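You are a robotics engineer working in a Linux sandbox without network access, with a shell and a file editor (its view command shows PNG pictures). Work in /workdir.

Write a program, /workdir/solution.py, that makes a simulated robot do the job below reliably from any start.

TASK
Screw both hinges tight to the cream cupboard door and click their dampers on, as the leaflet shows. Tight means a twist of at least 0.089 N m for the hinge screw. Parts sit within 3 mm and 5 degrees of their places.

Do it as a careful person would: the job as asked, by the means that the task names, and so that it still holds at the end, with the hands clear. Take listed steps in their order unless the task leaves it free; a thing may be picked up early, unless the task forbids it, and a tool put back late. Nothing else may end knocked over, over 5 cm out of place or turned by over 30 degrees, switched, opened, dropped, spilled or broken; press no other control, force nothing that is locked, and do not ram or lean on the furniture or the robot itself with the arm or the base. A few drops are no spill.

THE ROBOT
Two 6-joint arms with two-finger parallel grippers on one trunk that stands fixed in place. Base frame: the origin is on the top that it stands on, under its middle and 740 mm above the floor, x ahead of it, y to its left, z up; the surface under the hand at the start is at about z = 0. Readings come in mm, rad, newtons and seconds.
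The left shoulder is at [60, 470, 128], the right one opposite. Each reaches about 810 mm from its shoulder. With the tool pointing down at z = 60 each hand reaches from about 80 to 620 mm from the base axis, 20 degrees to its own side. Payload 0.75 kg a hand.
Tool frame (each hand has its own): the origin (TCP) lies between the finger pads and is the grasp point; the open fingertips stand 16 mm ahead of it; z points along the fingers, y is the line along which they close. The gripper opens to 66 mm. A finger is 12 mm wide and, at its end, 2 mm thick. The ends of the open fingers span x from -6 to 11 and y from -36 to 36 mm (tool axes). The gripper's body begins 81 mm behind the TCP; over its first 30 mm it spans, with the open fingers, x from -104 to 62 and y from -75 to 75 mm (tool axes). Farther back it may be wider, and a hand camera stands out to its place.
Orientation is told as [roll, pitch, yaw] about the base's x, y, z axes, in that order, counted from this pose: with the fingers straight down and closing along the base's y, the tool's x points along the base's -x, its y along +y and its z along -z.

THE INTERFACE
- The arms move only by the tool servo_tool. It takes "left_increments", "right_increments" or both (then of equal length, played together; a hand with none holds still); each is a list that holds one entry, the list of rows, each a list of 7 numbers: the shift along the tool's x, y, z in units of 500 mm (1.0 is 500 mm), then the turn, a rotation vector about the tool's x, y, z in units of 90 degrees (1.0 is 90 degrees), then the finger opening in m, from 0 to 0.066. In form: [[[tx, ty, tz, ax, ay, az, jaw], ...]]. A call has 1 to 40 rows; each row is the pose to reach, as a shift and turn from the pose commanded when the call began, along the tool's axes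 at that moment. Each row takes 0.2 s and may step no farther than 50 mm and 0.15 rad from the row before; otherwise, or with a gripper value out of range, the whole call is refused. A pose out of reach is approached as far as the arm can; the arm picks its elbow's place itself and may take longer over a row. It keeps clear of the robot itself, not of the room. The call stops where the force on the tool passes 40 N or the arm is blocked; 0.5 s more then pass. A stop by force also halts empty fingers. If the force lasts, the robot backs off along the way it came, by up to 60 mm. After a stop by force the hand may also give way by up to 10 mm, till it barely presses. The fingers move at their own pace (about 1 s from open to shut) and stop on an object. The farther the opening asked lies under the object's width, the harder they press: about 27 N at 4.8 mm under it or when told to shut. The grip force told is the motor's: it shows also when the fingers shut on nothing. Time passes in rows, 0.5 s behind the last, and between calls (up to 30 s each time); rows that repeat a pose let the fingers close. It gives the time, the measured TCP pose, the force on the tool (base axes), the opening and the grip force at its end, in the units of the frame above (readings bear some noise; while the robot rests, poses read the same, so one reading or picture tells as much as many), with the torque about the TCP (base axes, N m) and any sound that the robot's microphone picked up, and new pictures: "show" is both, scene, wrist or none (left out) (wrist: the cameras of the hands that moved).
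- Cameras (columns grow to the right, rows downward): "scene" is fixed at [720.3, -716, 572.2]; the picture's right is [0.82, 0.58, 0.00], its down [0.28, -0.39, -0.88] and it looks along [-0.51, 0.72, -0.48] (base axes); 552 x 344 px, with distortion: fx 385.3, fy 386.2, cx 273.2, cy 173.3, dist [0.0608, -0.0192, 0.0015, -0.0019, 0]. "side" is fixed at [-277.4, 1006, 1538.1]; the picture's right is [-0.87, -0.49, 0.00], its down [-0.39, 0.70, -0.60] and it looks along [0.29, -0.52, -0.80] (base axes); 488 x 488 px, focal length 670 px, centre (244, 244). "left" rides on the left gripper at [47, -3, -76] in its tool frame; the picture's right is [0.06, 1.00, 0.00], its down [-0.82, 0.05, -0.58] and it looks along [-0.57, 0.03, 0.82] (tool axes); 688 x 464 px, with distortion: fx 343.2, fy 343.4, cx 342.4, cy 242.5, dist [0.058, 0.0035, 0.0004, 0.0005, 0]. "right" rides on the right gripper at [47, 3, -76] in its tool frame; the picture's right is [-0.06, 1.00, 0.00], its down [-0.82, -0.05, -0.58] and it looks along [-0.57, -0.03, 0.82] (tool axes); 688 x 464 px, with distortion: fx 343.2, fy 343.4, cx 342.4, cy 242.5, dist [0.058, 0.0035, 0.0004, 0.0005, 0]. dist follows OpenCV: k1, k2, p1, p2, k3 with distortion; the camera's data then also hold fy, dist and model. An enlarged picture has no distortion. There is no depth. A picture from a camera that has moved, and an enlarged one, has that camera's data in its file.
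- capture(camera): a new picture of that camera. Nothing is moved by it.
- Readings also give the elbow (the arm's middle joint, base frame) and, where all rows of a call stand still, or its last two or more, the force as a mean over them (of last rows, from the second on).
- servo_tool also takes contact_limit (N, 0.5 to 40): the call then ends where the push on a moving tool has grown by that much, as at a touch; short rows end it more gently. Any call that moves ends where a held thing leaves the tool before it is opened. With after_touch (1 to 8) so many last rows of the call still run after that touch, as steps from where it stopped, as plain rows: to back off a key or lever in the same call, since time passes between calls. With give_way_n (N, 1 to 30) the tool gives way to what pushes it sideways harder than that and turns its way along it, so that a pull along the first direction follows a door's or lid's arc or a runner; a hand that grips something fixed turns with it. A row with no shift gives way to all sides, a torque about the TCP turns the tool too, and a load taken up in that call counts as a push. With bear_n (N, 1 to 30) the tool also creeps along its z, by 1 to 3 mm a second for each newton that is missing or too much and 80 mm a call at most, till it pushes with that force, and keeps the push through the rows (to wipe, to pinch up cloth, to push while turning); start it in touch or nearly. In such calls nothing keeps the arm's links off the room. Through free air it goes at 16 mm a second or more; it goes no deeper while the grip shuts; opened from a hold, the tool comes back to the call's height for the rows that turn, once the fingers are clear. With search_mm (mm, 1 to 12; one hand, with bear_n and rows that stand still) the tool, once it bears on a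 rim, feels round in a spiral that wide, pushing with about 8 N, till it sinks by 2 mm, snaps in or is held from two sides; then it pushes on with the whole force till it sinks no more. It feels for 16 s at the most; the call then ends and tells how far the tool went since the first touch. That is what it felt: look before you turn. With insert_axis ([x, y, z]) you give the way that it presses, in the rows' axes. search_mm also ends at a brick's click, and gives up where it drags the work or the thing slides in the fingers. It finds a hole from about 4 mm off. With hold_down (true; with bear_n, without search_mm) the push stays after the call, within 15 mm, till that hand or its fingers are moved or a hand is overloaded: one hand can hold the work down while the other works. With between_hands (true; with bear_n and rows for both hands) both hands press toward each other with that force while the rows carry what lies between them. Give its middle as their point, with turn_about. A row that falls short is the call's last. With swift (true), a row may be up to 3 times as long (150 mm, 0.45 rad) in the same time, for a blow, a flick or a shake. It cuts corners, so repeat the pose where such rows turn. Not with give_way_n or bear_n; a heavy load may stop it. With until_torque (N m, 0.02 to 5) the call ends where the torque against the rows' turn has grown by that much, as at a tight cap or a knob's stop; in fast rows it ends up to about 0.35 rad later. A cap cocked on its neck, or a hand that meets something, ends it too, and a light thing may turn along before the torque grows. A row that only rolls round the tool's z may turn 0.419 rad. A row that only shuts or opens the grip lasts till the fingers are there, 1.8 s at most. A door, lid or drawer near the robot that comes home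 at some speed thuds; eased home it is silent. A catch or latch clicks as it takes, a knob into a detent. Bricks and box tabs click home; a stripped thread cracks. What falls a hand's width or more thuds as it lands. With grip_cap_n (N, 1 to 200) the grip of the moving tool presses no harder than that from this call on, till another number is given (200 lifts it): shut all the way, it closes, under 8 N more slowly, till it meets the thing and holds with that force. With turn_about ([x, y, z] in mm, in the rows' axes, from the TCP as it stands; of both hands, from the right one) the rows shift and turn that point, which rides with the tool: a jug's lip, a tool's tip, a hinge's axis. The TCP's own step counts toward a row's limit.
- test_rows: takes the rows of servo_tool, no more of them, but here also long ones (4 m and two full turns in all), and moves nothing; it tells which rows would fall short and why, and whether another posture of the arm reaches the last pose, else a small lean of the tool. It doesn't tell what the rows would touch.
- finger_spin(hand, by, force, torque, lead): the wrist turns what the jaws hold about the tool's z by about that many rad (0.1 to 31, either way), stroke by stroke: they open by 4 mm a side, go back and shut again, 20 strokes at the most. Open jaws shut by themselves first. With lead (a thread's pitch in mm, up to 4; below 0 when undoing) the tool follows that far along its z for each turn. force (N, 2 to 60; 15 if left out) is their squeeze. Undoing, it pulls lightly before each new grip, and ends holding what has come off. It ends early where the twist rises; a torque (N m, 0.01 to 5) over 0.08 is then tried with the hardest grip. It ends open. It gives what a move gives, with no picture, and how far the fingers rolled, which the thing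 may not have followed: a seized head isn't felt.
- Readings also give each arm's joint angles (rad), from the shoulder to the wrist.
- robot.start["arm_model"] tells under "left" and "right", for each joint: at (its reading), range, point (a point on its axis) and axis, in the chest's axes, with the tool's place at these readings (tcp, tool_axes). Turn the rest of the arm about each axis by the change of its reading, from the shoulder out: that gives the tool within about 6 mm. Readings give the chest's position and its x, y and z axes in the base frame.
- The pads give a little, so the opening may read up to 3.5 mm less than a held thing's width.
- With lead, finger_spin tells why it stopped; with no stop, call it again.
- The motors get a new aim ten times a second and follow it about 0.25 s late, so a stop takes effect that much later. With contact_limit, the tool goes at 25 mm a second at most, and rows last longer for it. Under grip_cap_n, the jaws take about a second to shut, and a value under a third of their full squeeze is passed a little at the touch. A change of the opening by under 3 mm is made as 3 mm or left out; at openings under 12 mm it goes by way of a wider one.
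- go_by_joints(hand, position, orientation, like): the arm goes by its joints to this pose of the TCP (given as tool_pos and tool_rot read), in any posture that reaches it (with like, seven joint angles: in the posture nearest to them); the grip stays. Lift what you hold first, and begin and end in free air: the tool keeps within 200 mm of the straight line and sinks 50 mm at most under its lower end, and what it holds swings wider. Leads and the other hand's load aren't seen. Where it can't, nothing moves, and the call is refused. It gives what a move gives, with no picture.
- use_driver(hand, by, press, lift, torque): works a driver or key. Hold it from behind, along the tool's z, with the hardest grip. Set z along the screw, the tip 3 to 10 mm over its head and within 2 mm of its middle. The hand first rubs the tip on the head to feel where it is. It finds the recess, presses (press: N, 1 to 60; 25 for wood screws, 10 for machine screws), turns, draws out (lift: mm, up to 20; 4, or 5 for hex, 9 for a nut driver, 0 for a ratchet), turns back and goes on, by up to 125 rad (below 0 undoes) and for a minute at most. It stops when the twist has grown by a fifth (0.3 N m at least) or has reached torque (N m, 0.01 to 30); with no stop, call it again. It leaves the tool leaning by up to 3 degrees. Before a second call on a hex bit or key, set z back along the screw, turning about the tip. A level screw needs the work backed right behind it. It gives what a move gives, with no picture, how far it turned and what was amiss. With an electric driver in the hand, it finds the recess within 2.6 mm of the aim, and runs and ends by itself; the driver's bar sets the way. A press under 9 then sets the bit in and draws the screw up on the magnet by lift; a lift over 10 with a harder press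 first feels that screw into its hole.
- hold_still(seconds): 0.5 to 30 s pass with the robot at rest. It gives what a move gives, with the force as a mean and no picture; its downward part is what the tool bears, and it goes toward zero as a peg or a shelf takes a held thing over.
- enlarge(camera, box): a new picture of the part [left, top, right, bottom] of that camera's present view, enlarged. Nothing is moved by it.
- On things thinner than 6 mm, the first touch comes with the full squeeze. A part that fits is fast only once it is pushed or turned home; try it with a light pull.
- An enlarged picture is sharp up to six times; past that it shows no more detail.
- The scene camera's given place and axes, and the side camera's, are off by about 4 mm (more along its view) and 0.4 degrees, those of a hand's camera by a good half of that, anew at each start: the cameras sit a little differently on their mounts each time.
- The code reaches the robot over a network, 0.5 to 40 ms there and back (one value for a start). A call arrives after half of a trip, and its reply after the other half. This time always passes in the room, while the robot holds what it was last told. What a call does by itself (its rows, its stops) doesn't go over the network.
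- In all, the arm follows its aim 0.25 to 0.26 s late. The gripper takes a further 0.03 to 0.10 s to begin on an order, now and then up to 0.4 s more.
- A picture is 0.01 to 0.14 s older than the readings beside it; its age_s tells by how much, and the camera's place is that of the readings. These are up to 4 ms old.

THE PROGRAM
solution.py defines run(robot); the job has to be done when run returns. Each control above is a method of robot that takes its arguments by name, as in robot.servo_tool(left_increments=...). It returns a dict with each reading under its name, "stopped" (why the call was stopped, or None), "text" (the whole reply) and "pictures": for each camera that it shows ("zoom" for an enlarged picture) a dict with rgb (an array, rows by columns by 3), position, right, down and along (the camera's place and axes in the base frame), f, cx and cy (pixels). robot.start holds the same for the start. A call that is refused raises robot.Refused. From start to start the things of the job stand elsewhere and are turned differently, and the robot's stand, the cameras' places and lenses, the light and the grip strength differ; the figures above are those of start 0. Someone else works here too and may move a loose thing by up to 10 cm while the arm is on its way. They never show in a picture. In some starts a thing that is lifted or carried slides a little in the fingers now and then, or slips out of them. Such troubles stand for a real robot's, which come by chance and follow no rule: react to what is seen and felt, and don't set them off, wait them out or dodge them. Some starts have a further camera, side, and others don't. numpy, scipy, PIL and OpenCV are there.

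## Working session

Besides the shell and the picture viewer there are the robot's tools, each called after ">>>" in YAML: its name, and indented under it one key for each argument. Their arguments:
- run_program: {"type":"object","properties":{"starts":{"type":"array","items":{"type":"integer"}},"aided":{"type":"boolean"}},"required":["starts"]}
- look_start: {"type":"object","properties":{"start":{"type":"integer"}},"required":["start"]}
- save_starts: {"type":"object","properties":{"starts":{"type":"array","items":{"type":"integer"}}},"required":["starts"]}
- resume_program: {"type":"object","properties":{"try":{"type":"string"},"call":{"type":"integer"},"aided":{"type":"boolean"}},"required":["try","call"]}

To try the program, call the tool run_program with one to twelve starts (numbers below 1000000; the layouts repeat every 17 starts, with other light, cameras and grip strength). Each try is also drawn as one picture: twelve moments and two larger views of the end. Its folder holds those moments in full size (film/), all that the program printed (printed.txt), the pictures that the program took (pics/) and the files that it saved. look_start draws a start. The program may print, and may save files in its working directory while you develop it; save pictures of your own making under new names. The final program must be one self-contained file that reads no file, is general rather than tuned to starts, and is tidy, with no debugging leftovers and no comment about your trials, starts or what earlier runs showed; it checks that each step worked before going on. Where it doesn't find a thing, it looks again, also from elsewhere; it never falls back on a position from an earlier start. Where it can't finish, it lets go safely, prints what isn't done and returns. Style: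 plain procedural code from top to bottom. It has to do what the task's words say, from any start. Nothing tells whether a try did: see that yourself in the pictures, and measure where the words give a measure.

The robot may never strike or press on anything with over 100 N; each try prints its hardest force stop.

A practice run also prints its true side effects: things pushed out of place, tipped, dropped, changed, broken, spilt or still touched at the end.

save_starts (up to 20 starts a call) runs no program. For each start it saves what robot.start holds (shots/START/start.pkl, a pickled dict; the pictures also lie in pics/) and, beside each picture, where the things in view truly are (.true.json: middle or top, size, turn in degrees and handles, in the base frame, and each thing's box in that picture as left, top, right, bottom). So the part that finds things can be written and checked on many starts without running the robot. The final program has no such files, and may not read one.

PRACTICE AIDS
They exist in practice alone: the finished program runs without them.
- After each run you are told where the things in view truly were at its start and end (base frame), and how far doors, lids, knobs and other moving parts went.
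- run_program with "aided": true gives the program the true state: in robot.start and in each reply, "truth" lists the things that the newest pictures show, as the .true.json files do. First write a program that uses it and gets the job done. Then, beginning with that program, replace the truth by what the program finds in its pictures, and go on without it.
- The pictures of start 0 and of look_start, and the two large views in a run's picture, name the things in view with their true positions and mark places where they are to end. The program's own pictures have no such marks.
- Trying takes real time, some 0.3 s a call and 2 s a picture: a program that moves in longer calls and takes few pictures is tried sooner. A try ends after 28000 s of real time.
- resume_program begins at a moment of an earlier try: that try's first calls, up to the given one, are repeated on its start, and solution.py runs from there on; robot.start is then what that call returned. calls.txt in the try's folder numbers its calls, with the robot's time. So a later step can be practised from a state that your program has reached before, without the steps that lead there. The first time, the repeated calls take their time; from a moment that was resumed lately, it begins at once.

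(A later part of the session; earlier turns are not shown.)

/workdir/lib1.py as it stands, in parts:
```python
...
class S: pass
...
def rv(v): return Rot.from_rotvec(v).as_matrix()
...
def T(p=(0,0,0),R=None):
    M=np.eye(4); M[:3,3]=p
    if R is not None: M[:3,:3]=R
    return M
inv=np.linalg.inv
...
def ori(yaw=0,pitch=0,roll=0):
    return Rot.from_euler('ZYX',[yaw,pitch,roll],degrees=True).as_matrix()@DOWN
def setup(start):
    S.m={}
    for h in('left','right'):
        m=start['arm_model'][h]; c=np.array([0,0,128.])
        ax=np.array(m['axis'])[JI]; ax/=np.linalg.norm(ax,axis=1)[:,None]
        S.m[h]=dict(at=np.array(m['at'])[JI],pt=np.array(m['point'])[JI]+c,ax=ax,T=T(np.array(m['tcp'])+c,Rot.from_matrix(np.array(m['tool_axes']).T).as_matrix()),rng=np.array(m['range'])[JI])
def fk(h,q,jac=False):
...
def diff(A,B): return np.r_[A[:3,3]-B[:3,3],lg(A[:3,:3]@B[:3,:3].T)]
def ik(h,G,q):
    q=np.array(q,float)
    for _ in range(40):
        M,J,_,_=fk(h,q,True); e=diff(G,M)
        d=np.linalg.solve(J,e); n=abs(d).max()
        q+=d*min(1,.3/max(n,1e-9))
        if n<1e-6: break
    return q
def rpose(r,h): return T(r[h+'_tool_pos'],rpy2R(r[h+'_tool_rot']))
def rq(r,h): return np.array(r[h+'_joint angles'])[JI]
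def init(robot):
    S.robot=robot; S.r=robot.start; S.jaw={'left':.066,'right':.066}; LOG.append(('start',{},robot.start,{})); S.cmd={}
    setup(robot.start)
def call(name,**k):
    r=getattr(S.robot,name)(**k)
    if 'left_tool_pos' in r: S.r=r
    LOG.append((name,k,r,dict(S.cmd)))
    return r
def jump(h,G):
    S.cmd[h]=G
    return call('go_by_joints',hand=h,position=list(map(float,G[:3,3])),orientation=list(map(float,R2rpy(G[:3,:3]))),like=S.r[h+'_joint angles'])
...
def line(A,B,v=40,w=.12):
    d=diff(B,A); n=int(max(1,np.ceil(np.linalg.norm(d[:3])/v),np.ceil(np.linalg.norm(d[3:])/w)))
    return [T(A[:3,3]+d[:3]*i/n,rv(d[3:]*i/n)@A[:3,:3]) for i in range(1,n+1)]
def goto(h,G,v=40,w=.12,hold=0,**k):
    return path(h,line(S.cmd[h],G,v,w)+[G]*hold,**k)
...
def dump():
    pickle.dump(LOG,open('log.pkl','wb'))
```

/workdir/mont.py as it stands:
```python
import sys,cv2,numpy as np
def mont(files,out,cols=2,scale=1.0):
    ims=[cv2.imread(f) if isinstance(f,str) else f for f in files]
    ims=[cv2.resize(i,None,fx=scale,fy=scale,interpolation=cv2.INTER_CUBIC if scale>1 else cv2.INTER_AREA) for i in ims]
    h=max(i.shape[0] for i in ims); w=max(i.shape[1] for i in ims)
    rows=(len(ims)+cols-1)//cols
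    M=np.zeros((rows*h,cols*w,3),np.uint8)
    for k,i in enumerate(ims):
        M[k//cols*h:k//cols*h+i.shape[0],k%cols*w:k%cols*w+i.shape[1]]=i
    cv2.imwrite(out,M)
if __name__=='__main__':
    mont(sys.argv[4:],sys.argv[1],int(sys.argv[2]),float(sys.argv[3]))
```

View /workdir/v/a.png

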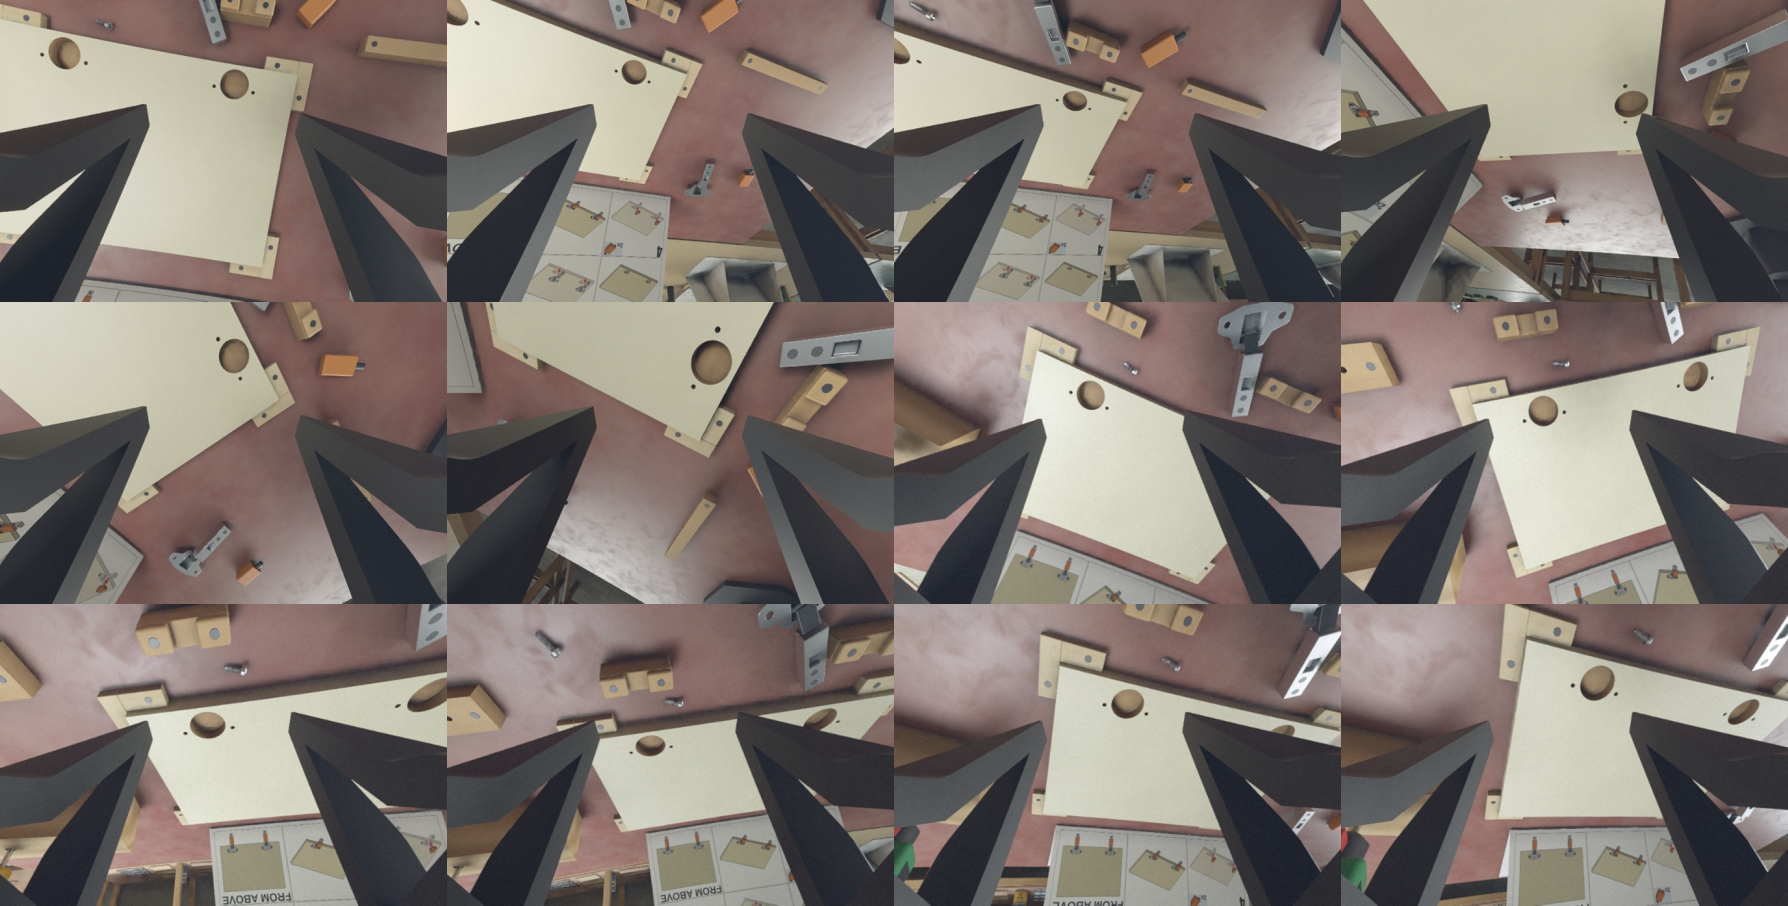

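```bash
cd /workdir; cat > vis1.py <<'E'
from lib1 import *
from scipy import ndimage as ndi
def campose(p):
    R=np.array([p['right'],p['down'],p['along']],float).T
    return T(p['position'],Rot.from_matrix(R).as_matrix())
def proj(p,C,P):
    X=(np.atleast_2d(P)-C[:3,3])@C[:3,:3]
    z=np.maximum(X[:,2],1e-3); x=X[:,0]/z; y=X[:,1]/z
    if 'dist' in p:
        k1,k2,p1,p2,k3=p['dist']; r2=np.minimum(x*x+y*y,4); s=1+r2*(k1+r2*(k2+r2*k3))
        x,y=x*s+2*p1*x*y+p2*(r2+2*x*x),y*s+p1*(r2+2*y*y)+2*p2*x*y
    return np.c_[p['f']*x+p['cx'],p.get('fy',p['f'])*y+p['cy']]
def rays(p,uv):
    K=np.array([[p['f'],0,p['cx']],[0,p.get('fy',p['f']),p['cy']],[0,0,1]])
    n=cv2.undistortPoints(np.array(uv,float).reshape(-1,1,2),K,np.array(p.get('dist',np.zeros(5)),float)).reshape(-1,2)
    return np.c_[n,np.ones(len(n))]
def onplane(p,C,uv,z):
    d=rays(p,uv)@C[:3,:3].T
    return C[:3,3]+d*((z-C[2,3])/d[:,2])[:,None]
def topview(p,C,x0,x1,y0,y1,z,s):
    X,Y=np.meshgrid(np.arange(x0,x1,s),np.arange(y0,y1,s),indexing='ij')
    uv=proj(p,C,np.c_[X.ravel(),Y.ravel(),np.full(X.size,z)]).astype(np.float32)
    return cv2.remap(p['rgb'],uv[:,0].reshape(X.shape),uv[:,1].reshape(X.shape),cv2.INTER_LINEAR)
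E
cat > an.py <<'E'
from vis1 import *
from mont import mont
ims=[]
for R in ['005_start1','005_start6']:
  L=pickle.load(open('runs/'+R+'/log.pkl','rb')); setup(L[0][2])
  for i in [4,28,76+1,100+1]:
    r=L[i][2]; h=L[i][1]['camera']; p=r['pictures'][h]
    ims.append(topview(p,campose(p),230,600,-260,260,18,1.)[...,::-1].copy())
    print(np.round(inv(rpose(L[i-1][2],h))@campose(p),4).tolist())
mont(ims,'v/a.png',4,0.9)
E
python3 an.py
```

```text
[[0.0597, -0.8161, -0.5748, 46.8814], [0.9982, 0.0488, 0.0344, -2.9002], [-0.0, -0.5758, 0.8176, -76.4323], [0.0, 0.0, 0.0, 1.0]]
[[0.0602, -0.8171, -0.5734, 46.2481], [0.9982, 0.0491, 0.0349, -3.2314], [-0.0004, -0.5745, 0.8185, -75.9077], [0.0, 0.0, 0.0, 1.0]]
[[-0.0587, -0.8164, -0.5746, 45.5088], [0.9983, -0.0479, -0.034, 2.2123], [0.0002, -0.5756, 0.8178, -76.8601], [0.0, 0.0, 0.0, 1.0]]
[[-0.0599, -0.8174, -0.5729, 44.6964], [0.9982, -0.0484, -0.0355, 2.9], [0.0013, -0.574, 0.8188, -76.2118], [0.0, 0.0, 0.0, 1.0]]
[[0.0592, -0.8162, -0.5747, 46.8534], [0.9982, 0.0485, 0.0339, -2.4176], [0.0002, -0.5757, 0.8177, -76.1802], [0.0, 0.0, 0.0, 1.0]]
[[0.06, -0.8169, -0.5736, 46.2183], [0.9982, 0.0495, 0.034, -2.4483], [0.0006, -0.5746, 0.8184, -76.0214], [0.0, 0.0, 0.0, 1.0]]
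[[-0.0587, -0.8172, -0.5734, 46.1803], [0.9983, -0.0478, -0.0341, 3.8508], [0.0004, -0.5744, 0.8186, -77.0848], [0.0, 0.0, 0.0, 1.0]]
[[-0.0602, -0.8164, -0.5744, 46.4074], [0.9982, -0.0493, -0.0345, 4.2467], [-0.0002, -0.5754, 0.8179, -76.6754], [0.0, 0.0, 0.0, 1.0]]
```

View /workdir/v/a.png

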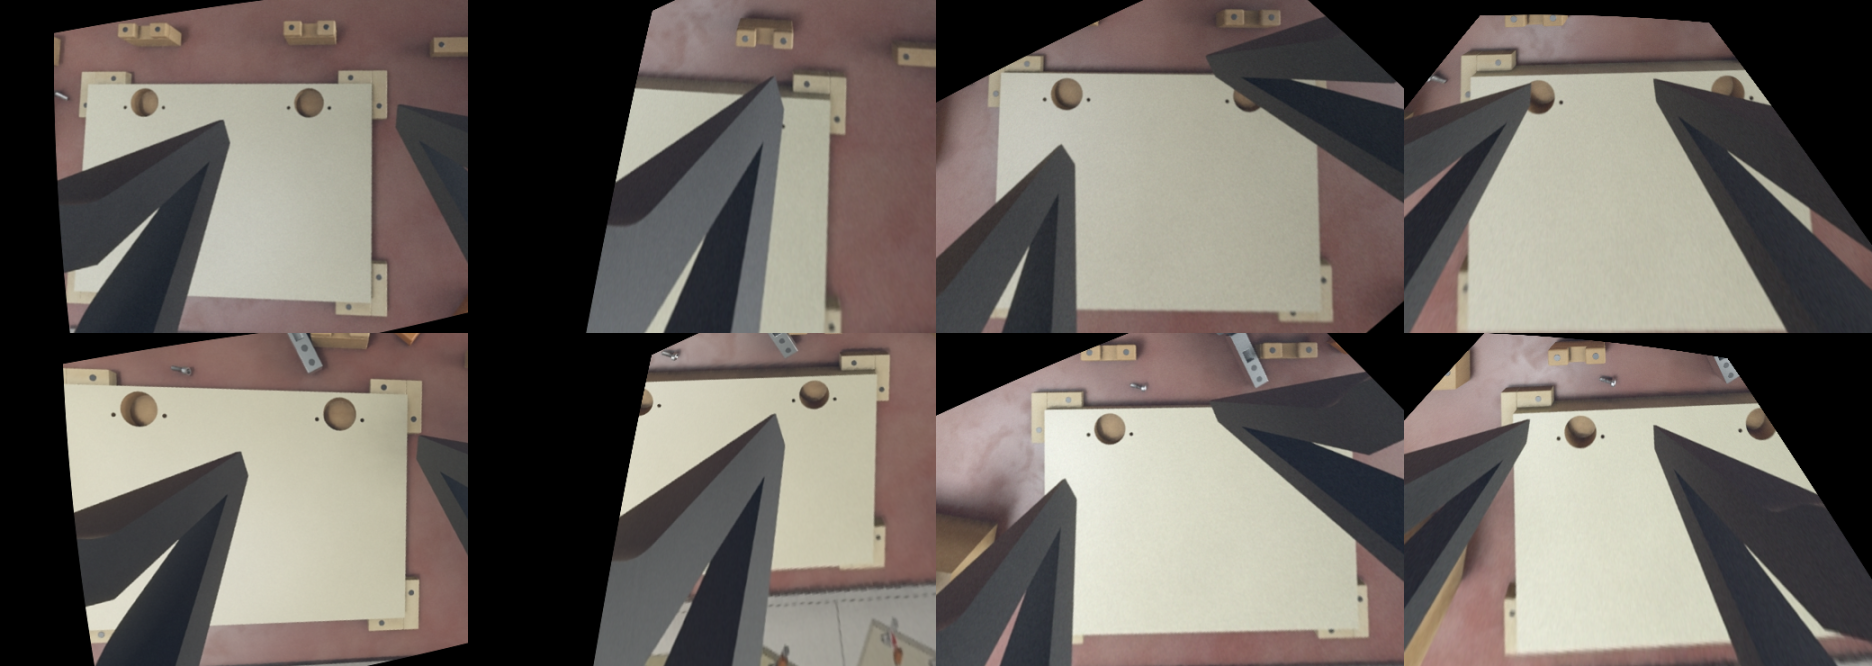

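```bash
cd /workdir; cat >> vis1.py <<'E'
def sample(img,uv):
    uv=np.asarray(uv,np.float32); sh=uv.shape[:-1]; uv=uv.reshape(-1,2)
    n=len(uv); pad=(-n)%500; uv=np.vstack([uv,np.zeros((pad,2),np.float32)]).reshape(-1,500,2)
    o=cv2.remap(img,uv[...,0],uv[...,1],cv2.INTER_LINEAR,borderMode=cv2.BORDER_REPLICATE)
    return o.reshape((-1,)+img.shape[2:])[:n].reshape(sh+img.shape[2:])
def circle(c,r,n):
    a=np.arange(n)*2*np.pi/n; N=np.c_[np.cos(a),np.sin(a),0*a]
    return np.array(c)+r*N,N
def seg(a,b,nrm,n):
    t=np.linspace(.03,.97,n)[:,None]; return np.array(a)*(1-t)+np.array(b)*t,np.tile(nrm,(n,1))
GEO=np.array([120.,170.,22.5,110.,17.5,6.,24.])
def doormodel(g=GEO):
    hx,hy,e,by,r,px,py=g; L=[]
    L+=[seg([-hx,-hy,0],[-hx,hy,0],[-1,0,0],50),seg([hx,-hy,0],[hx,hy,0],[1,0,0],50),seg([-hx,-hy,0],[hx,-hy,0],[0,-1,0],40),seg([-hx,hy,0],[hx,hy,0],[0,1,0],40)]
    for s in(-1,1):
        P,N=circle([-hx+e,s*by,0],r,28); L.append((P,-N))
    H=np.array([[-hx+e+px,s*by+t*py,0] for s in(-1,1) for t in(-1,1)])
    return np.vstack([a for a,b in L]),np.vstack([b for a,b in L]).astype(float),H
def edges(p,C,P,N,img,rng,lev):
    uv=proj(p,C,P); Tg=np.cross(N,[0,0,1.])
    t=proj(p,C,P+Tg*.5)-uv; n=np.c_[t[:,1],-t[:,0]]; n/=np.linalg.norm(n,axis=1)[:,None]+1e-9
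    n*=np.sign(((proj(p,C,P+N*.5)-uv)*n).sum(1))[:,None]
    s=np.arange(-rng-3,rng+3.01,.5)
    pr=sample(img,uv[:,None]+s[None,:,None]*n[:,None])
    g=pr[:,:-4]-pr[:,4:]; sg=s[2:-2]
    ins=np.c_[np.repeat(pr[:,:1],3,1),pr[:,:-7]]
    g=np.where(ins>.8*lev,g,0)
    k=np.clip((g*(1-.3*abs(sg)/(rng+3))).argmax(1),2,len(sg)-3); i=np.arange(len(P))
    a,b,c=g[i,k-1],g[i,k],g[i,k+1]
    off=sg[k]+.5*np.clip(.5*(a-c)/np.minimum(a-2*b+c,-1e-6),-1,1)
    H,W=img.shape; q=uv+off[:,None]*n
    out=sample(p['rgb'].astype(np.float32),q+3*n)
    ok=(b>.08*lev)&(q[:,0]>4)&(q[:,0]<W-5)&(q[:,1]>4)&(q[:,1]<H-5)&(abs(off)<rng)&(out[:,0]>out[:,2]*1.15)&(((P-C[:3,3])@C[:3,2])>20)
    return q,n,ok
def dots(p,C,H,img,rng,lev):
    uv=proj(p,C,H); out=[];ok=[]
    for P,u in zip(H,uv):
        r=p['f']*2.3/max((P-C[:3,3])@C[:3,2],30); w=int(rng+r*2+3); x,y=int(round(u[0])),int(round(u[1]))
        if not(w<x<img.shape[1]-w-1 and w<y<img.shape[0]-w-1): out.append(u);ok.append(False);continue
        pa=img[y-w:y+w+1,x-w:x+w+1]; lb,n=ndi.label(pa<.8*lev); best=None
        for j in range(1,n+1):
            m=lb==j
            if m[0].any() or m[-1].any() or m[:,0].any() or m[:,-1].any() or m.sum()>12*r*r+20: continue
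            m2=ndi.binary_dilation(m,iterations=2); ring=ndi.binary_dilation(m2)&~m2; bg=np.median(pa[ring])
            wt=np.clip(bg-pa,0,.5*bg)*m2; cy,cx=ndi.center_of_mass(wt); c=np.array([x-w+cx,y-w+cy])
            if best is None or np.linalg.norm(c-u)<np.linalg.norm(best-u): best=c
        ok.append(best is not None); out.append(u if best is None else best)
    return np.array(out),np.array(ok)
def bump(C,x): return T(C[:3,3]+x[:3],rv(x[3:]*.01)@C[:3,:3])
def doorfit(p,C,D,g=GEO,coarse=True):
    img=cv2.GaussianBlur(p['rgb'][...,1].astype(np.float32),(0,0),.7)
    P,N,H=doormodel(g); P=P+D;H=H+D
    inner=np.array([[x,y,0] for x in np.linspace(-80,100,8) for y in np.linspace(-150,150,8)])+D
    uv=proj(p,C,inner); v=(uv[:,0]>0)&(uv[:,0]<688)&(uv[:,1]>0)&(uv[:,1]<464)
    lev=np.percentile(sample(img,uv[v]),80)
    if coarse:
        cream=(img>.85*lev).astype(np.float32); rgb=p['rgb'].astype(np.float32)
        red=((rgb[...,0]>1.2*rgb[...,2])&(img<.8*lev)).astype(np.float32)
        best=(-1,)
        for sig,stp,n in((5,2.5,3),(2.5,1,2)):
            cb=cv2.GaussianBlur(cream,(0,0),sig/2); rb=cv2.GaussianBlur(red,(0,0),sig/2); C0=C; best=(-1,)
            for a in range(-n,n+1):
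                for b in range(-n,n+1):
                    for c in range(-n,n+1):
                        Ck=T(C0[:3,3],C0[:3,:3]@rv(np.radians([a*stp,b*stp,c*stp])))
                        u1=proj(p,Ck,P-N*sig*1.5);u2=proj(p,Ck,P+N*sig*1.5)
                        v=(u2[:,0]>0)&(u2[:,0]<688)&(u2[:,1]>0)&(u2[:,1]<464)
                        sc=(sample(cb,u1)*sample(rb,u2)*v).sum()
                        if sc>best[0]: best=(sc,Ck)
            C=best[1]
    for rng in(16,12,8,5,3,2):
        q,n,ok=edges(p,C,P,N,img,rng,lev); d,dk=dots(p,C,H,img,min(rng,4),lev); dk&=rng<6
        def res(x):
            Ck=bump(C,x); return np.r_[((proj(p,Ck,P[ok])-q[ok])*n[ok]).sum(1),2*(proj(p,Ck,H[dk])-d[dk]).ravel(),x*.003]
        s=least_squares(res,np.zeros(6),loss='cauchy',f_scale=rng/5); C=bump(C,s.x)
    return C,dict(q=q,n=n,ok=ok,d=d,dk=dk,res=s.fun,J=s.jac)
E
cat > an.py <<'E'
from vis1 import *
from mont import mont
ims=[];out=[]
for R,dy in [('005_start1',-20),('005_start2',-20),('005_start6',30)]:
  L=pickle.load(open('runs/'+R+'/log.pkl','rb')); setup(L[0][2]); D=np.array([430,dy,18.])
  for i,(name,k,r,cmd) in enumerate(L):
    if name!='capture': continue
    h=k['camera']; p=r['pictures'][h]; C0=campose(p)
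    try: C,o=doorfit(p,C0,D)
    except Exception as e: print(i,e); continue
    out.append((R,i,h,D,{a:b for a,b in p.items() if a!='rgb'},C,o))
    d=diff(C,C0)
    if i%8==0 or i%8==1:
        print(R,i,h,d[:3],np.degrees(d[3:]),o['ok'].sum(),o['dk'].sum(),np.median(abs(o['res'])).round(2))
        im=p['rgb'][...,::-1].copy()
        for u in proj(p,C,doormodel()[0]+D): cv2.circle(im,tuple(np.round(u).astype(int).clip(-9999,9999).tolist()),1,(255,0,0),-1)
        for u in o['q'][o['ok']]: cv2.circle(im,tuple(np.round(u).astype(int).tolist()),1,(0,0,255),-1)
        ims.append(im)
pickle.dump(out,open('fits.pkl','wb'))
mont(ims[::5][:12],'v/a.png',4,0.65)
E
time python3 an.py
```

```text
005_start1 8 left [-38.03  19.   -41.98] [-4.58 -4.95  0.48] 81 1 0.15
005_start1 16 left [ -2.2   27.78 -52.23] [-3.85 -1.07  0.68] 88 2 0.09
005_start1 24 left [ -79.59  -39.22 -116.26] [  2.55 -28.58   5.5 ] 54 1 0.07
005_start1 32 left [-22.23  25.03 -72.91] [-3.85 -6.48 -0.01] 84 1 0.16
005_start1 40 left [ 91.42 129.15 -11.37] [-29.21  25.71   8.1 ] 42 2 0.09
005_start1 48 left [ 5.99 -2.01 -4.2 ] [-2.14  4.61  2.81] 76 0 0.06
005_start1 56 left [-30.37  28.4  -53.55] [-5.59 -4.98  0.37] 80 0 0.15
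005_start1 64 left [ -25.59 -125.56 -141.83] [50.91 -3.66  1.17] 14 0 0.04
005_start1 72 left [ 60.8   26.21 -75.46] [-6.63 26.    5.64] 42 1 0.11
005_start1 81 right [ 14.33 -12.9   13.58] [-0.62  6.42 -2.27] 104 3 0.14
005_start1 89 right [28.66 -3.35 11.27] [ 1.03  7.15 -0.23] 113 2 0.17
005_start1 97 right [ 14.58 -17.33  14.74] [-0.15  5.29 -0.59] 121 2 0.19
005_start1 105 right [12.79 -2.12 -2.39] [ 0.52  3.44 -2.41] 127 0 0.1
005_start1 113 right [ 20.13 -26.72 -21.67] [0.31 0.94 0.7 ] 98 1 0.14
005_start1 121 right [ 16.37 -31.13  13.21] [-0.15  5.13  0.08] 71 2 0.12
005_start1 129 right [ 14.66 -16.76   1.5 ] [ 1.12  4.59 -0.28] 94 2 0.13
005_start1 137 right [ 13.45 -12.96   2.02] [ 0.62  4.31 -1.27] 86 2 0.09
005_start1 145 right [ 47.55 -12.71  13.96] [ 0.75 11.39 -0.51] 72 1 0.06
005_start2 8 left [-36.77  13.69 -53.86] [ -1.12 -10.12  -4.  ] 83 1 0.16
005_start2 16 left [  0.65  21.64 -55.48] [-1.67 -5.6  -3.86] 91 2 0.09
005_start2 24 left [11.74  7.69 -8.38] [-1.74  0.34 -3.5 ] 45 0 0.07
005_start2 32 left [-14.69  22.89 -58.56] [-3.13 -7.25 -3.65] 93 1 0.19
005_start2 40 left [ 7.42 30.15 10.69] [-4.48  2.11 -7.92] 53 2 0.24
005_start2 48 left [ 13.67 -11.13 -59.52] [ 0.81 -6.16 -3.06] 92 0 0.2
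005_start2 56 left [-27.74  26.27 -56.9 ] [-4.37 -8.05 -3.27] 87 1 0.21
005_start2 64 left [ -6.27 -12.26 -48.32] [ 5.73 -6.77 -4.75] 19 0 0.05
005_start2 72 left [ -52.51 -118.8   -32.83] [ 29.49 -15.69 -10.13] 47 0 0.07
005_start2 81 right [ 5.05 -5.25 13.03] [ 3.29  5.65 -1.08] 97 3 0.09
005_start2 89 right [ 6.43  3.08 -5.67] [ 3.4   0.48 -2.64] 118 0 0.08
005_start2 97 right [ 7.5   1.98 46.45] [ 2.48  6.75 -2.31] 134 2 0.32
005_start2 105 right [0.74 6.55 1.35] [ 4.13  3.62 -0.91] 120 2 0.1
005_start2 113 right [  4.   -10.56  -1.28] [ 4.17  1.93 -0.9 ] 83 1 0.16
005_start2 121 right [-8.37 -7.92 18.32] [ 2.99  5.53 -0.24] 87 1 0.28
005_start2 129 right [ -5.93  -0.3  -37.8 ] [ 4.44 -4.77 -0.71] 85 1 0.11
005_start2 137 right [10.87  6.99  5.25] [ 3.55  2.31 -2.33] 126 2 0.12
005_start2 145 right [ 8.92 -8.34 -4.87] [ 3.58  1.41 -1.88] 72 1 0.06
005_start6 8 left [-26.77  29.9  -53.15] [-1.18 -8.29 -1.56] 75 2 0.16
005_start6 16 left [  4.31  93.6  -31.49] [-11.73  -5.52  -4.65] 85 3 0.15
005_start6 24 left [ 6.81  8.77 -7.82] [ 3.72 -0.59 -2.27] 38 1 0.06
005_start6 32 left [-13.49  38.31 -43.96] [-3.43 -7.93 -1.03] 87 2 0.1
005_start6 40 left [-20.2   28.28 -16.59] [-0.16 -7.21 -3.  ] 65 2 0.09
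005_start6 48 left [ 18.57   7.38 -51.58] [ 1.12 -8.49 -1.88] 101 1 0.12
005_start6 56 left [-15.39  54.12 -34.19] [-5.86 -7.71 -0.76] 80 2 0.06
005_start6 64 left [ 84.21 114.47 -31.35] [-27.37  20.19   5.03] 43 2 0.13
005_start6 72 left [-1.78 62.86 -7.75] [-11.31  -3.91  -1.11] 41 2 0.14
005_start6 81 right [  6.68 -23.94  18.05] [ 0.9   5.37 -2.06] 112 4 0.23
005_start6 89 right [ 13.53 -13.24  11.69] [ 0.93  4.08 -1.61] 83 2 0.09
005_start6 97 right [ 12.11 -11.47 -47.02] [ 0.96 -2.2  -0.92] 124 1 0.17
005_start6 105 right [ 21.65  -4.62 -14.99] [3.6  5.23 0.04] 124 0 0.07
005_start6 113 right [ 16.72 -17.24 -28.77] [ 1.49 -0.79 -0.92] 120 1 0.17
005_start6 121 right [ 16.15 -41.42 -13.11] [2.28 0.45 2.7 ] 81 2 0.21
005_start6 129 right [ -8.73   2.28 -35.48] [ 0.94 -3.34 -1.94] 101 1 0.13
005_start6 137 right [ 6.74 -1.9   9.83] [ 1.33  3.97 -1.87] 156 2 0.19
005_start6 145 right [ 9.55 -2.35 10.18] [-1.72  4.   -4.31] 64 2 0.07
real	0m28.456s
user	0m27.967s
sys	0m0.641s
```

View /workdir/v/a.png

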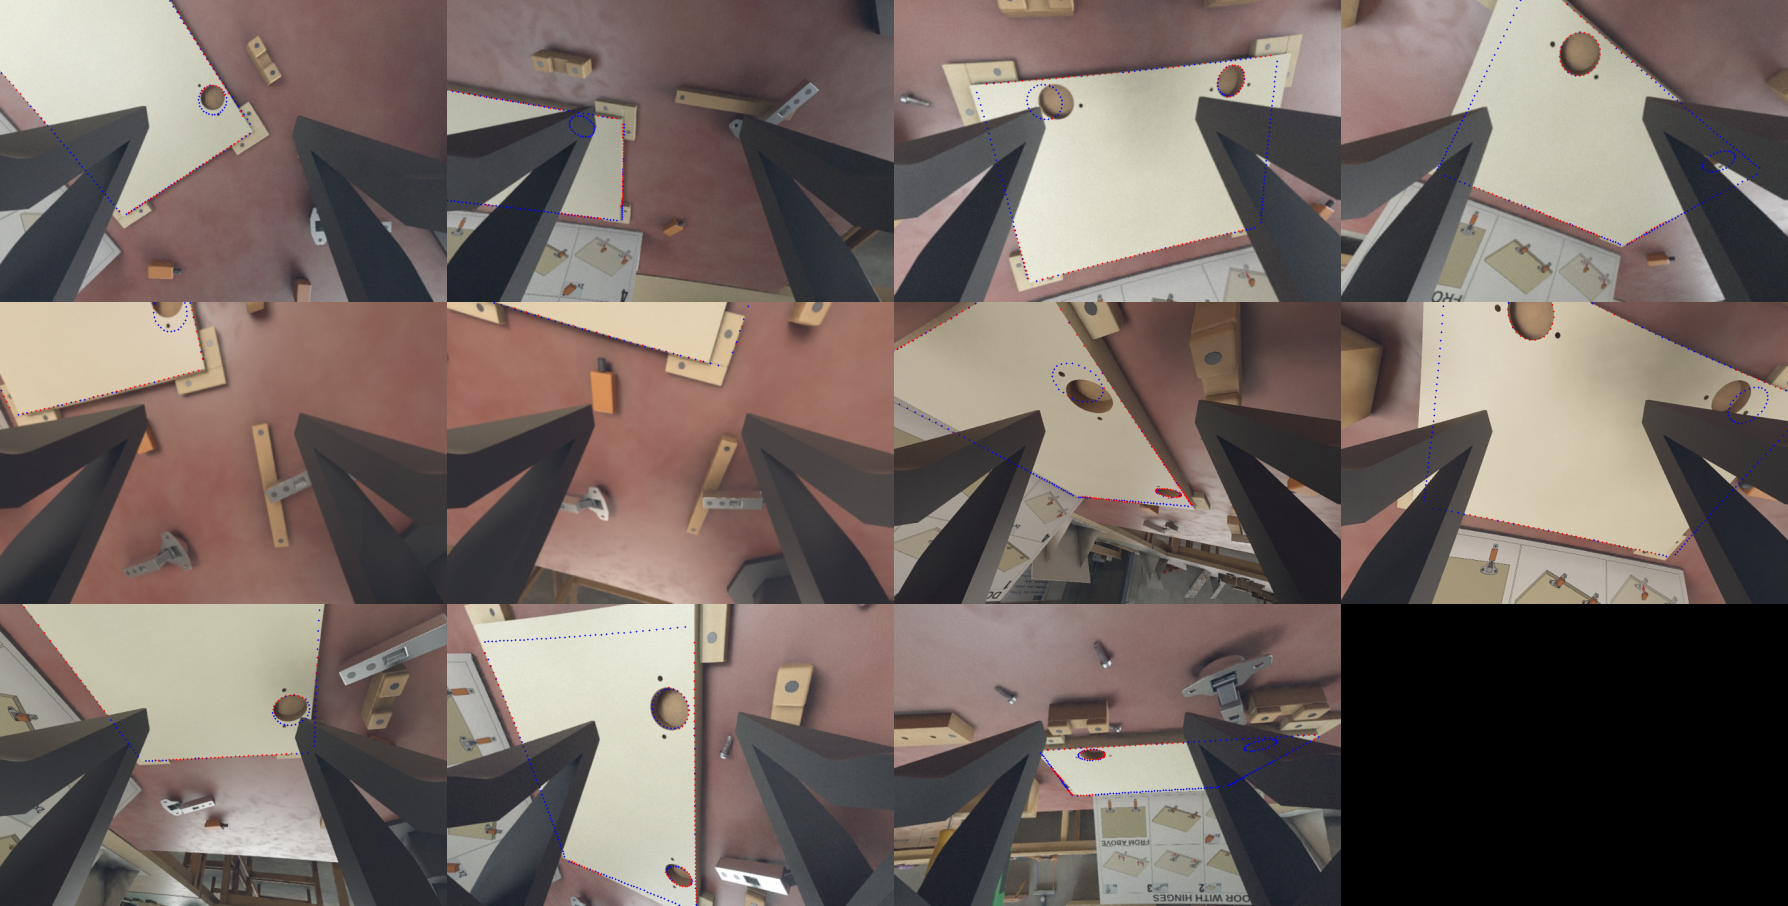

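```bash
cd /workdir; cat > an.py <<'E'
from vis1 import *
from mont import mont
ims=[]
for s,c,dy in [(15,'scene',-20),(14,'scene',-70),(11,'scene',30),(1,'side',-20)]:
    p=pickle.load(open(f'shots/{s}/start.pkl','rb'))['pictures'][c]
    im=topview(p,campose(p),230,580,dy-220,dy+220,18,.5)[...,::-1].copy()
    for x in(307,553): cv2.line(im,(0,(x-230)*2),(900,(x-230)*2),(255,0,0),1)
    for y in(-173,-100,100,173): cv2.line(im,((y+220)*2,0),((y+220)*2,900),(255,0,0),1)
    ims.append(im)
mont(ims,'v/a.png',2,0.9)
E
python3 an.py
```

```text
(no output)
```

View /workdir/v/a.png

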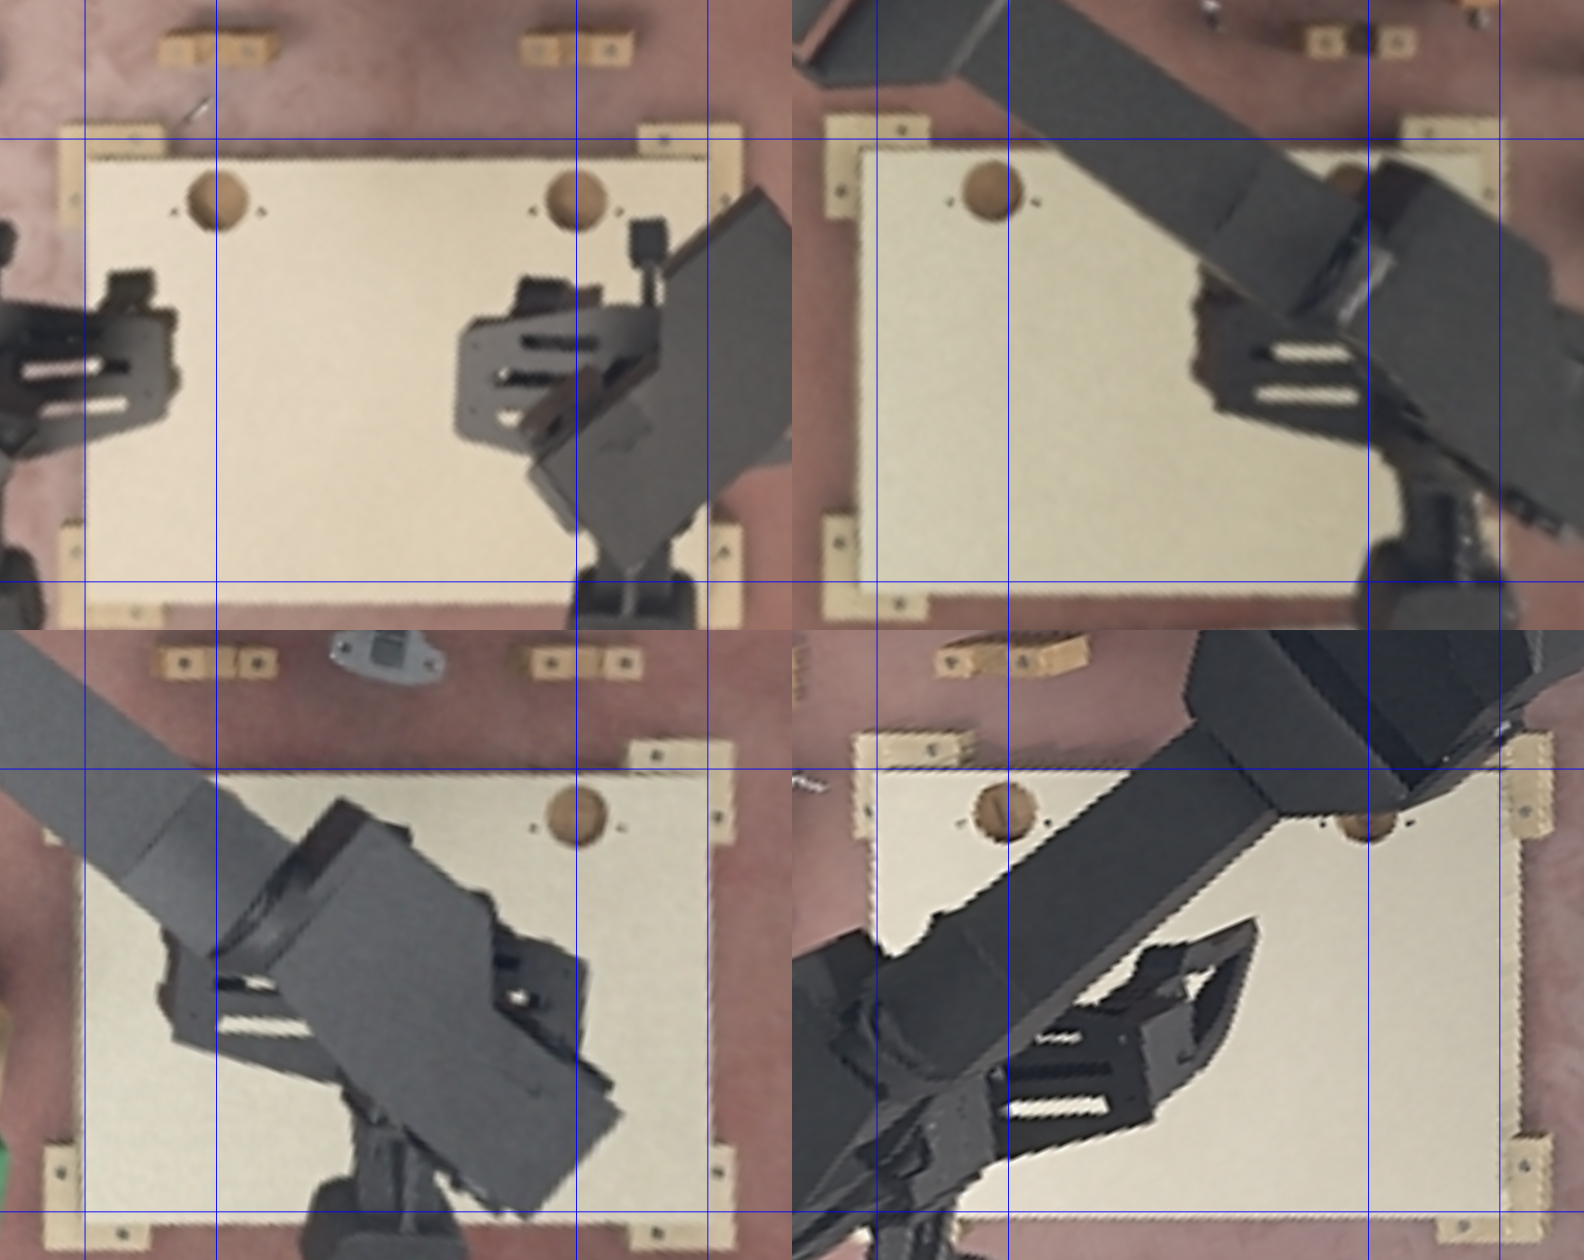

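```bash
cd /workdir; sed -i 's/^GEO=.*/GEO=np.array([123.,173.,23.5,100.,17.5,6.,24.])/' vis1.py; cat > an.py <<'E'
from vis1 import *
from mont import mont
ims=[];out=[]
for R,dy in [('005_start1',-20),('005_start2',-20),('005_start6',30)]:
  L=pickle.load(open('runs/'+R+'/log.pkl','rb')); setup(L[0][2]); D=np.array([430,dy,18.])
  for i,(name,k,r,cmd) in enumerate(L):
    if name!='capture': continue
    h=k['camera']; p=r['pictures'][h]; C0=campose(p)
    try: C,o=doorfit(p,C0,D)
    except Exception as e: print(i,e); continue
    out.append((R,i,h,D,{a:b for a,b in p.items() if a!='rgb'},C,o))
    d=diff(C,C0)
    if i%12==0 or i%12==1:
        print(R,i,h,d[:3],np.degrees(d[3:]),o['ok'].sum(),o['dk'].sum(),np.median(abs(o['res'])).round(2))
pickle.dump(out,open('fits.pkl','wb'))
# geometry
from scipy.sparse import lil_matrix
good=[o for o in out if o[6]['dk'].sum()>=3 and o[6]['ok'].sum()>120 and np.median(abs(o[6]['res']))<.2]
print(len(good))
def res(x):
    g=np.r_[x[0],173,x[1:6]]; P,N,H=doormodel(g); rr=[]
    for j,(R,i,h,D,p,C,o) in enumerate(good):
        Ck=bump(C,x[6+6*j:12+6*j]); ok=o['ok'];dk=o['dk']
        rr+=[((proj(p,Ck,P[ok]+D)-o['q'][ok])*o['n'][ok]).sum(1),2*(proj(p,Ck,H[dk]+D)-o['d'][dk]).ravel()]
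    return np.concatenate(rr)
good=good[:25]
s=least_squares(res,np.r_[GEO[0],GEO[2:],np.zeros(6*len(good))],loss='cauchy',f_scale=.3,max_nfev=15)
print(s.x[:6],np.median(abs(s.fun)))
E
time python3 an.py
```

```text
005_start1 12 left [ 8.26 12.05 10.38] [-2.02  4.43 -0.07] 110 2 0.1
005_start1 24 left [-48.9  -20.62 -15.18] [ 0.52 -8.13  4.41] 69 1 0.16
005_start1 36 left [ 4.21 35.49 18.53] [-6.61  3.72  0.32] 80 2 0.08
005_start1 48 left [-0.84  3.27  5.19] [-2.18  4.88  2.76] 75 0 0.07
005_start1 60 left [-2.84  7.32  1.65] [-3.46  2.76  1.99] 151 2 0.17
005_start1 72 left [24.03 10.57  4.43] [-3.9   8.22  3.55] 59 1 0.1
005_start1 85 right [ 3.7  -0.93 -1.33] [ 0.28  2.99 -1.21] 187 4 0.13
005_start1 97 right [ 6.88 -4.89 -0.57] [-0.58  2.98 -0.91] 143 3 0.13
005_start1 109 right [ 9.34 -3.66 -0.8 ] [ 0.16  3.45 -0.1 ] 111 2 0.16
005_start1 121 right [11.23 -4.87 -0.79] [-1.61  2.27 -2.9 ] 83 3 0.18
005_start1 133 right [ 7.14 -3.62 -1.4 ] [ 0.28  2.42 -2.19] 171 4 0.16
005_start1 145 right [ 8.19 -4.84 -0.31] [ 0.88  3.17 -0.29] 95 2 0.14
005_start2 12 left [3.68 1.61 0.69] [-0.07 -0.4  -2.33] 121 2 0.12
005_start2 24 left [  2.18  12.55 -11.45] [-2.25 -1.14 -3.19] 53 1 0.13
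005_start2 36 left [23.14 15.3   7.78] [-3.    3.48 -0.97] 84 2 0.12
005_start2 48 left [  4.74  -0.12 -11.56] [ 0.35 -1.77 -3.33] 93 0 0.13
005_start2 60 left [-0.13 -0.16 -4.99] [ 0.13 -1.15 -2.84] 149 1 0.13
005_start2 72 left [ -62.95 -103.03  -90.42] [ 37.1  -16.02 -11.7 ] 46 1 0.07
005_start2 85 right [-1.82  5.85 -2.37] [ 3.66  0.66 -1.51] 209 4 0.14
005_start2 97 right [-1.41  3.11 -0.86] [ 3.68  1.46 -1.35] 151 2 0.2
005_start2 109 right [ 1.71  1.9  -5.75] [ 3.59  0.41 -0.47] 142 2 0.11
005_start2 121 right [-3.32  1.57 -2.28] [ 2.82  2.59 -0.67] 101 3 0.19
005_start2 133 right [0.47 2.8  0.34] [ 4.01  0.08 -1.95] 160 4 0.21
005_start2 145 right [ 1.56  1.23 -4.56] [ 3.68  0.06 -1.7 ] 108 1 0.14
005_start6 12 left [ 2.25 -7.92 -7.91] [ 3.44 -2.51  1.48] 109 2 0.13
005_start6 24 left [ -1.37   0.27 -10.58] [ 3.33 -2.06 -2.22] 54 1 0.16
005_start6 36 left [21.96 -0.11 -3.61] [2.3  0.87 3.02] 75 2 0.11
005_start6 48 left [ 4.16 -3.76 -5.31] [ 2.2  -4.6  -1.22] 122 3 0.12
005_start6 60 left [ 1.59 -4.85 -5.72] [ 3.78 -3.01 -0.51] 127 3 0.1
005_start6 72 left [ 3.91 -1.75 -3.87] [ 3.09 -2.06 -0.86] 75 2 0.18
005_start6 85 right [-3.64 -5.64  2.64] [ 0.76  2.29 -1.84] 169 4 0.15
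005_start6 97 right [-1.66 -3.2   3.62] [ 0.3   2.   -1.56] 148 2 0.15
005_start6 109 right [ 1.27 -4.11  4.51] [ 0.78  2.12 -1.03] 124 2 0.12
005_start6 121 right [-1.9  -3.58 -0.51] [ 0.06  1.36 -1.94] 90 2 0.12
005_start6 133 right [-3.11 -4.18  0.33] [ 1.06  1.74 -2.36] 160 3 0.1
005_start6 145 right [ 1.01 -3.36  5.73] [ 0.98  2.06 -1.59] 116 4 0.09
41
[123.06  22.57  99.93  17.35   6.07  23.97] 0.09427372589125105
real	0m32.504s
user	0m34.171s
sys	0m0.586s
```

```bash
cd /workdir; sed -i 's/^GEO=.*/GEO=np.array([123.,173.,22.5,100.,17.4,6.,24.])/' vis1.py; cat >> lib1.py <<'E'
def feas(h,Gs,q,m=.06):
    for G in Gs:
        q=ik(h,G,q)
        if np.abs(diff(fk(h,q),G)).max()>.01 or (q<S.m[h]['rng'][:,0]+m).any() or (q>S.m[h]['rng'][:,1]-m).any() or q[2]<.35: return None
    return q
E
cat > m.py <<'E'
def run(robot):
    init(robot)
    rng=np.random.default_rng(1)
    door=[t for t in robot.start['truth'] if t['name']=='cupboard door'][0]['centre']
    park={'left':T([230,400,250],ori()),'right':T([170,-300,250],ori())}
    for h in park:
        r=jump(h,park[h])
    for h in park:
        sg=1 if h=='left' else -1
        goto(h,T([250,door[1]+sg*50,220],ori()))
        n=0
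        while n<45:
            yaw=rng.uniform(-80,80); pitch=rng.uniform(-25,30); roll=rng.uniform(-20,20)
            R=ori(yaw,pitch,roll)
            look=np.array([door[0]-50,door[1]+rng.uniform(-60,60),18])
            cam=look-R@np.array([-.42,0,.91])*rng.uniform(260,380)
            p=cam-R@np.array([47,0,-76])
            if p[0]<200 or p[0]>450 or p[2]<110 or (p[1]<door[1]-120 and p[2]<260): continue
            G=T(p,R)
            if feas(h,line(S.cmd[h],G),rq(S.r,h)) is None: continue
            r=goto(h,G,hold=2); n+=1
            if 'reach' in r['text'] or r['stopped']: print(r['text']); jump(h,G)
            call('hold_still',seconds=1.5)
            call('capture',camera=h)
        jump(h,T([250,door[1]+sg*50,220],ori()))
        jump(h,park[h])
    dump()
E
cat lib1.py m.py > solution.py
```

```text
(no output)
```

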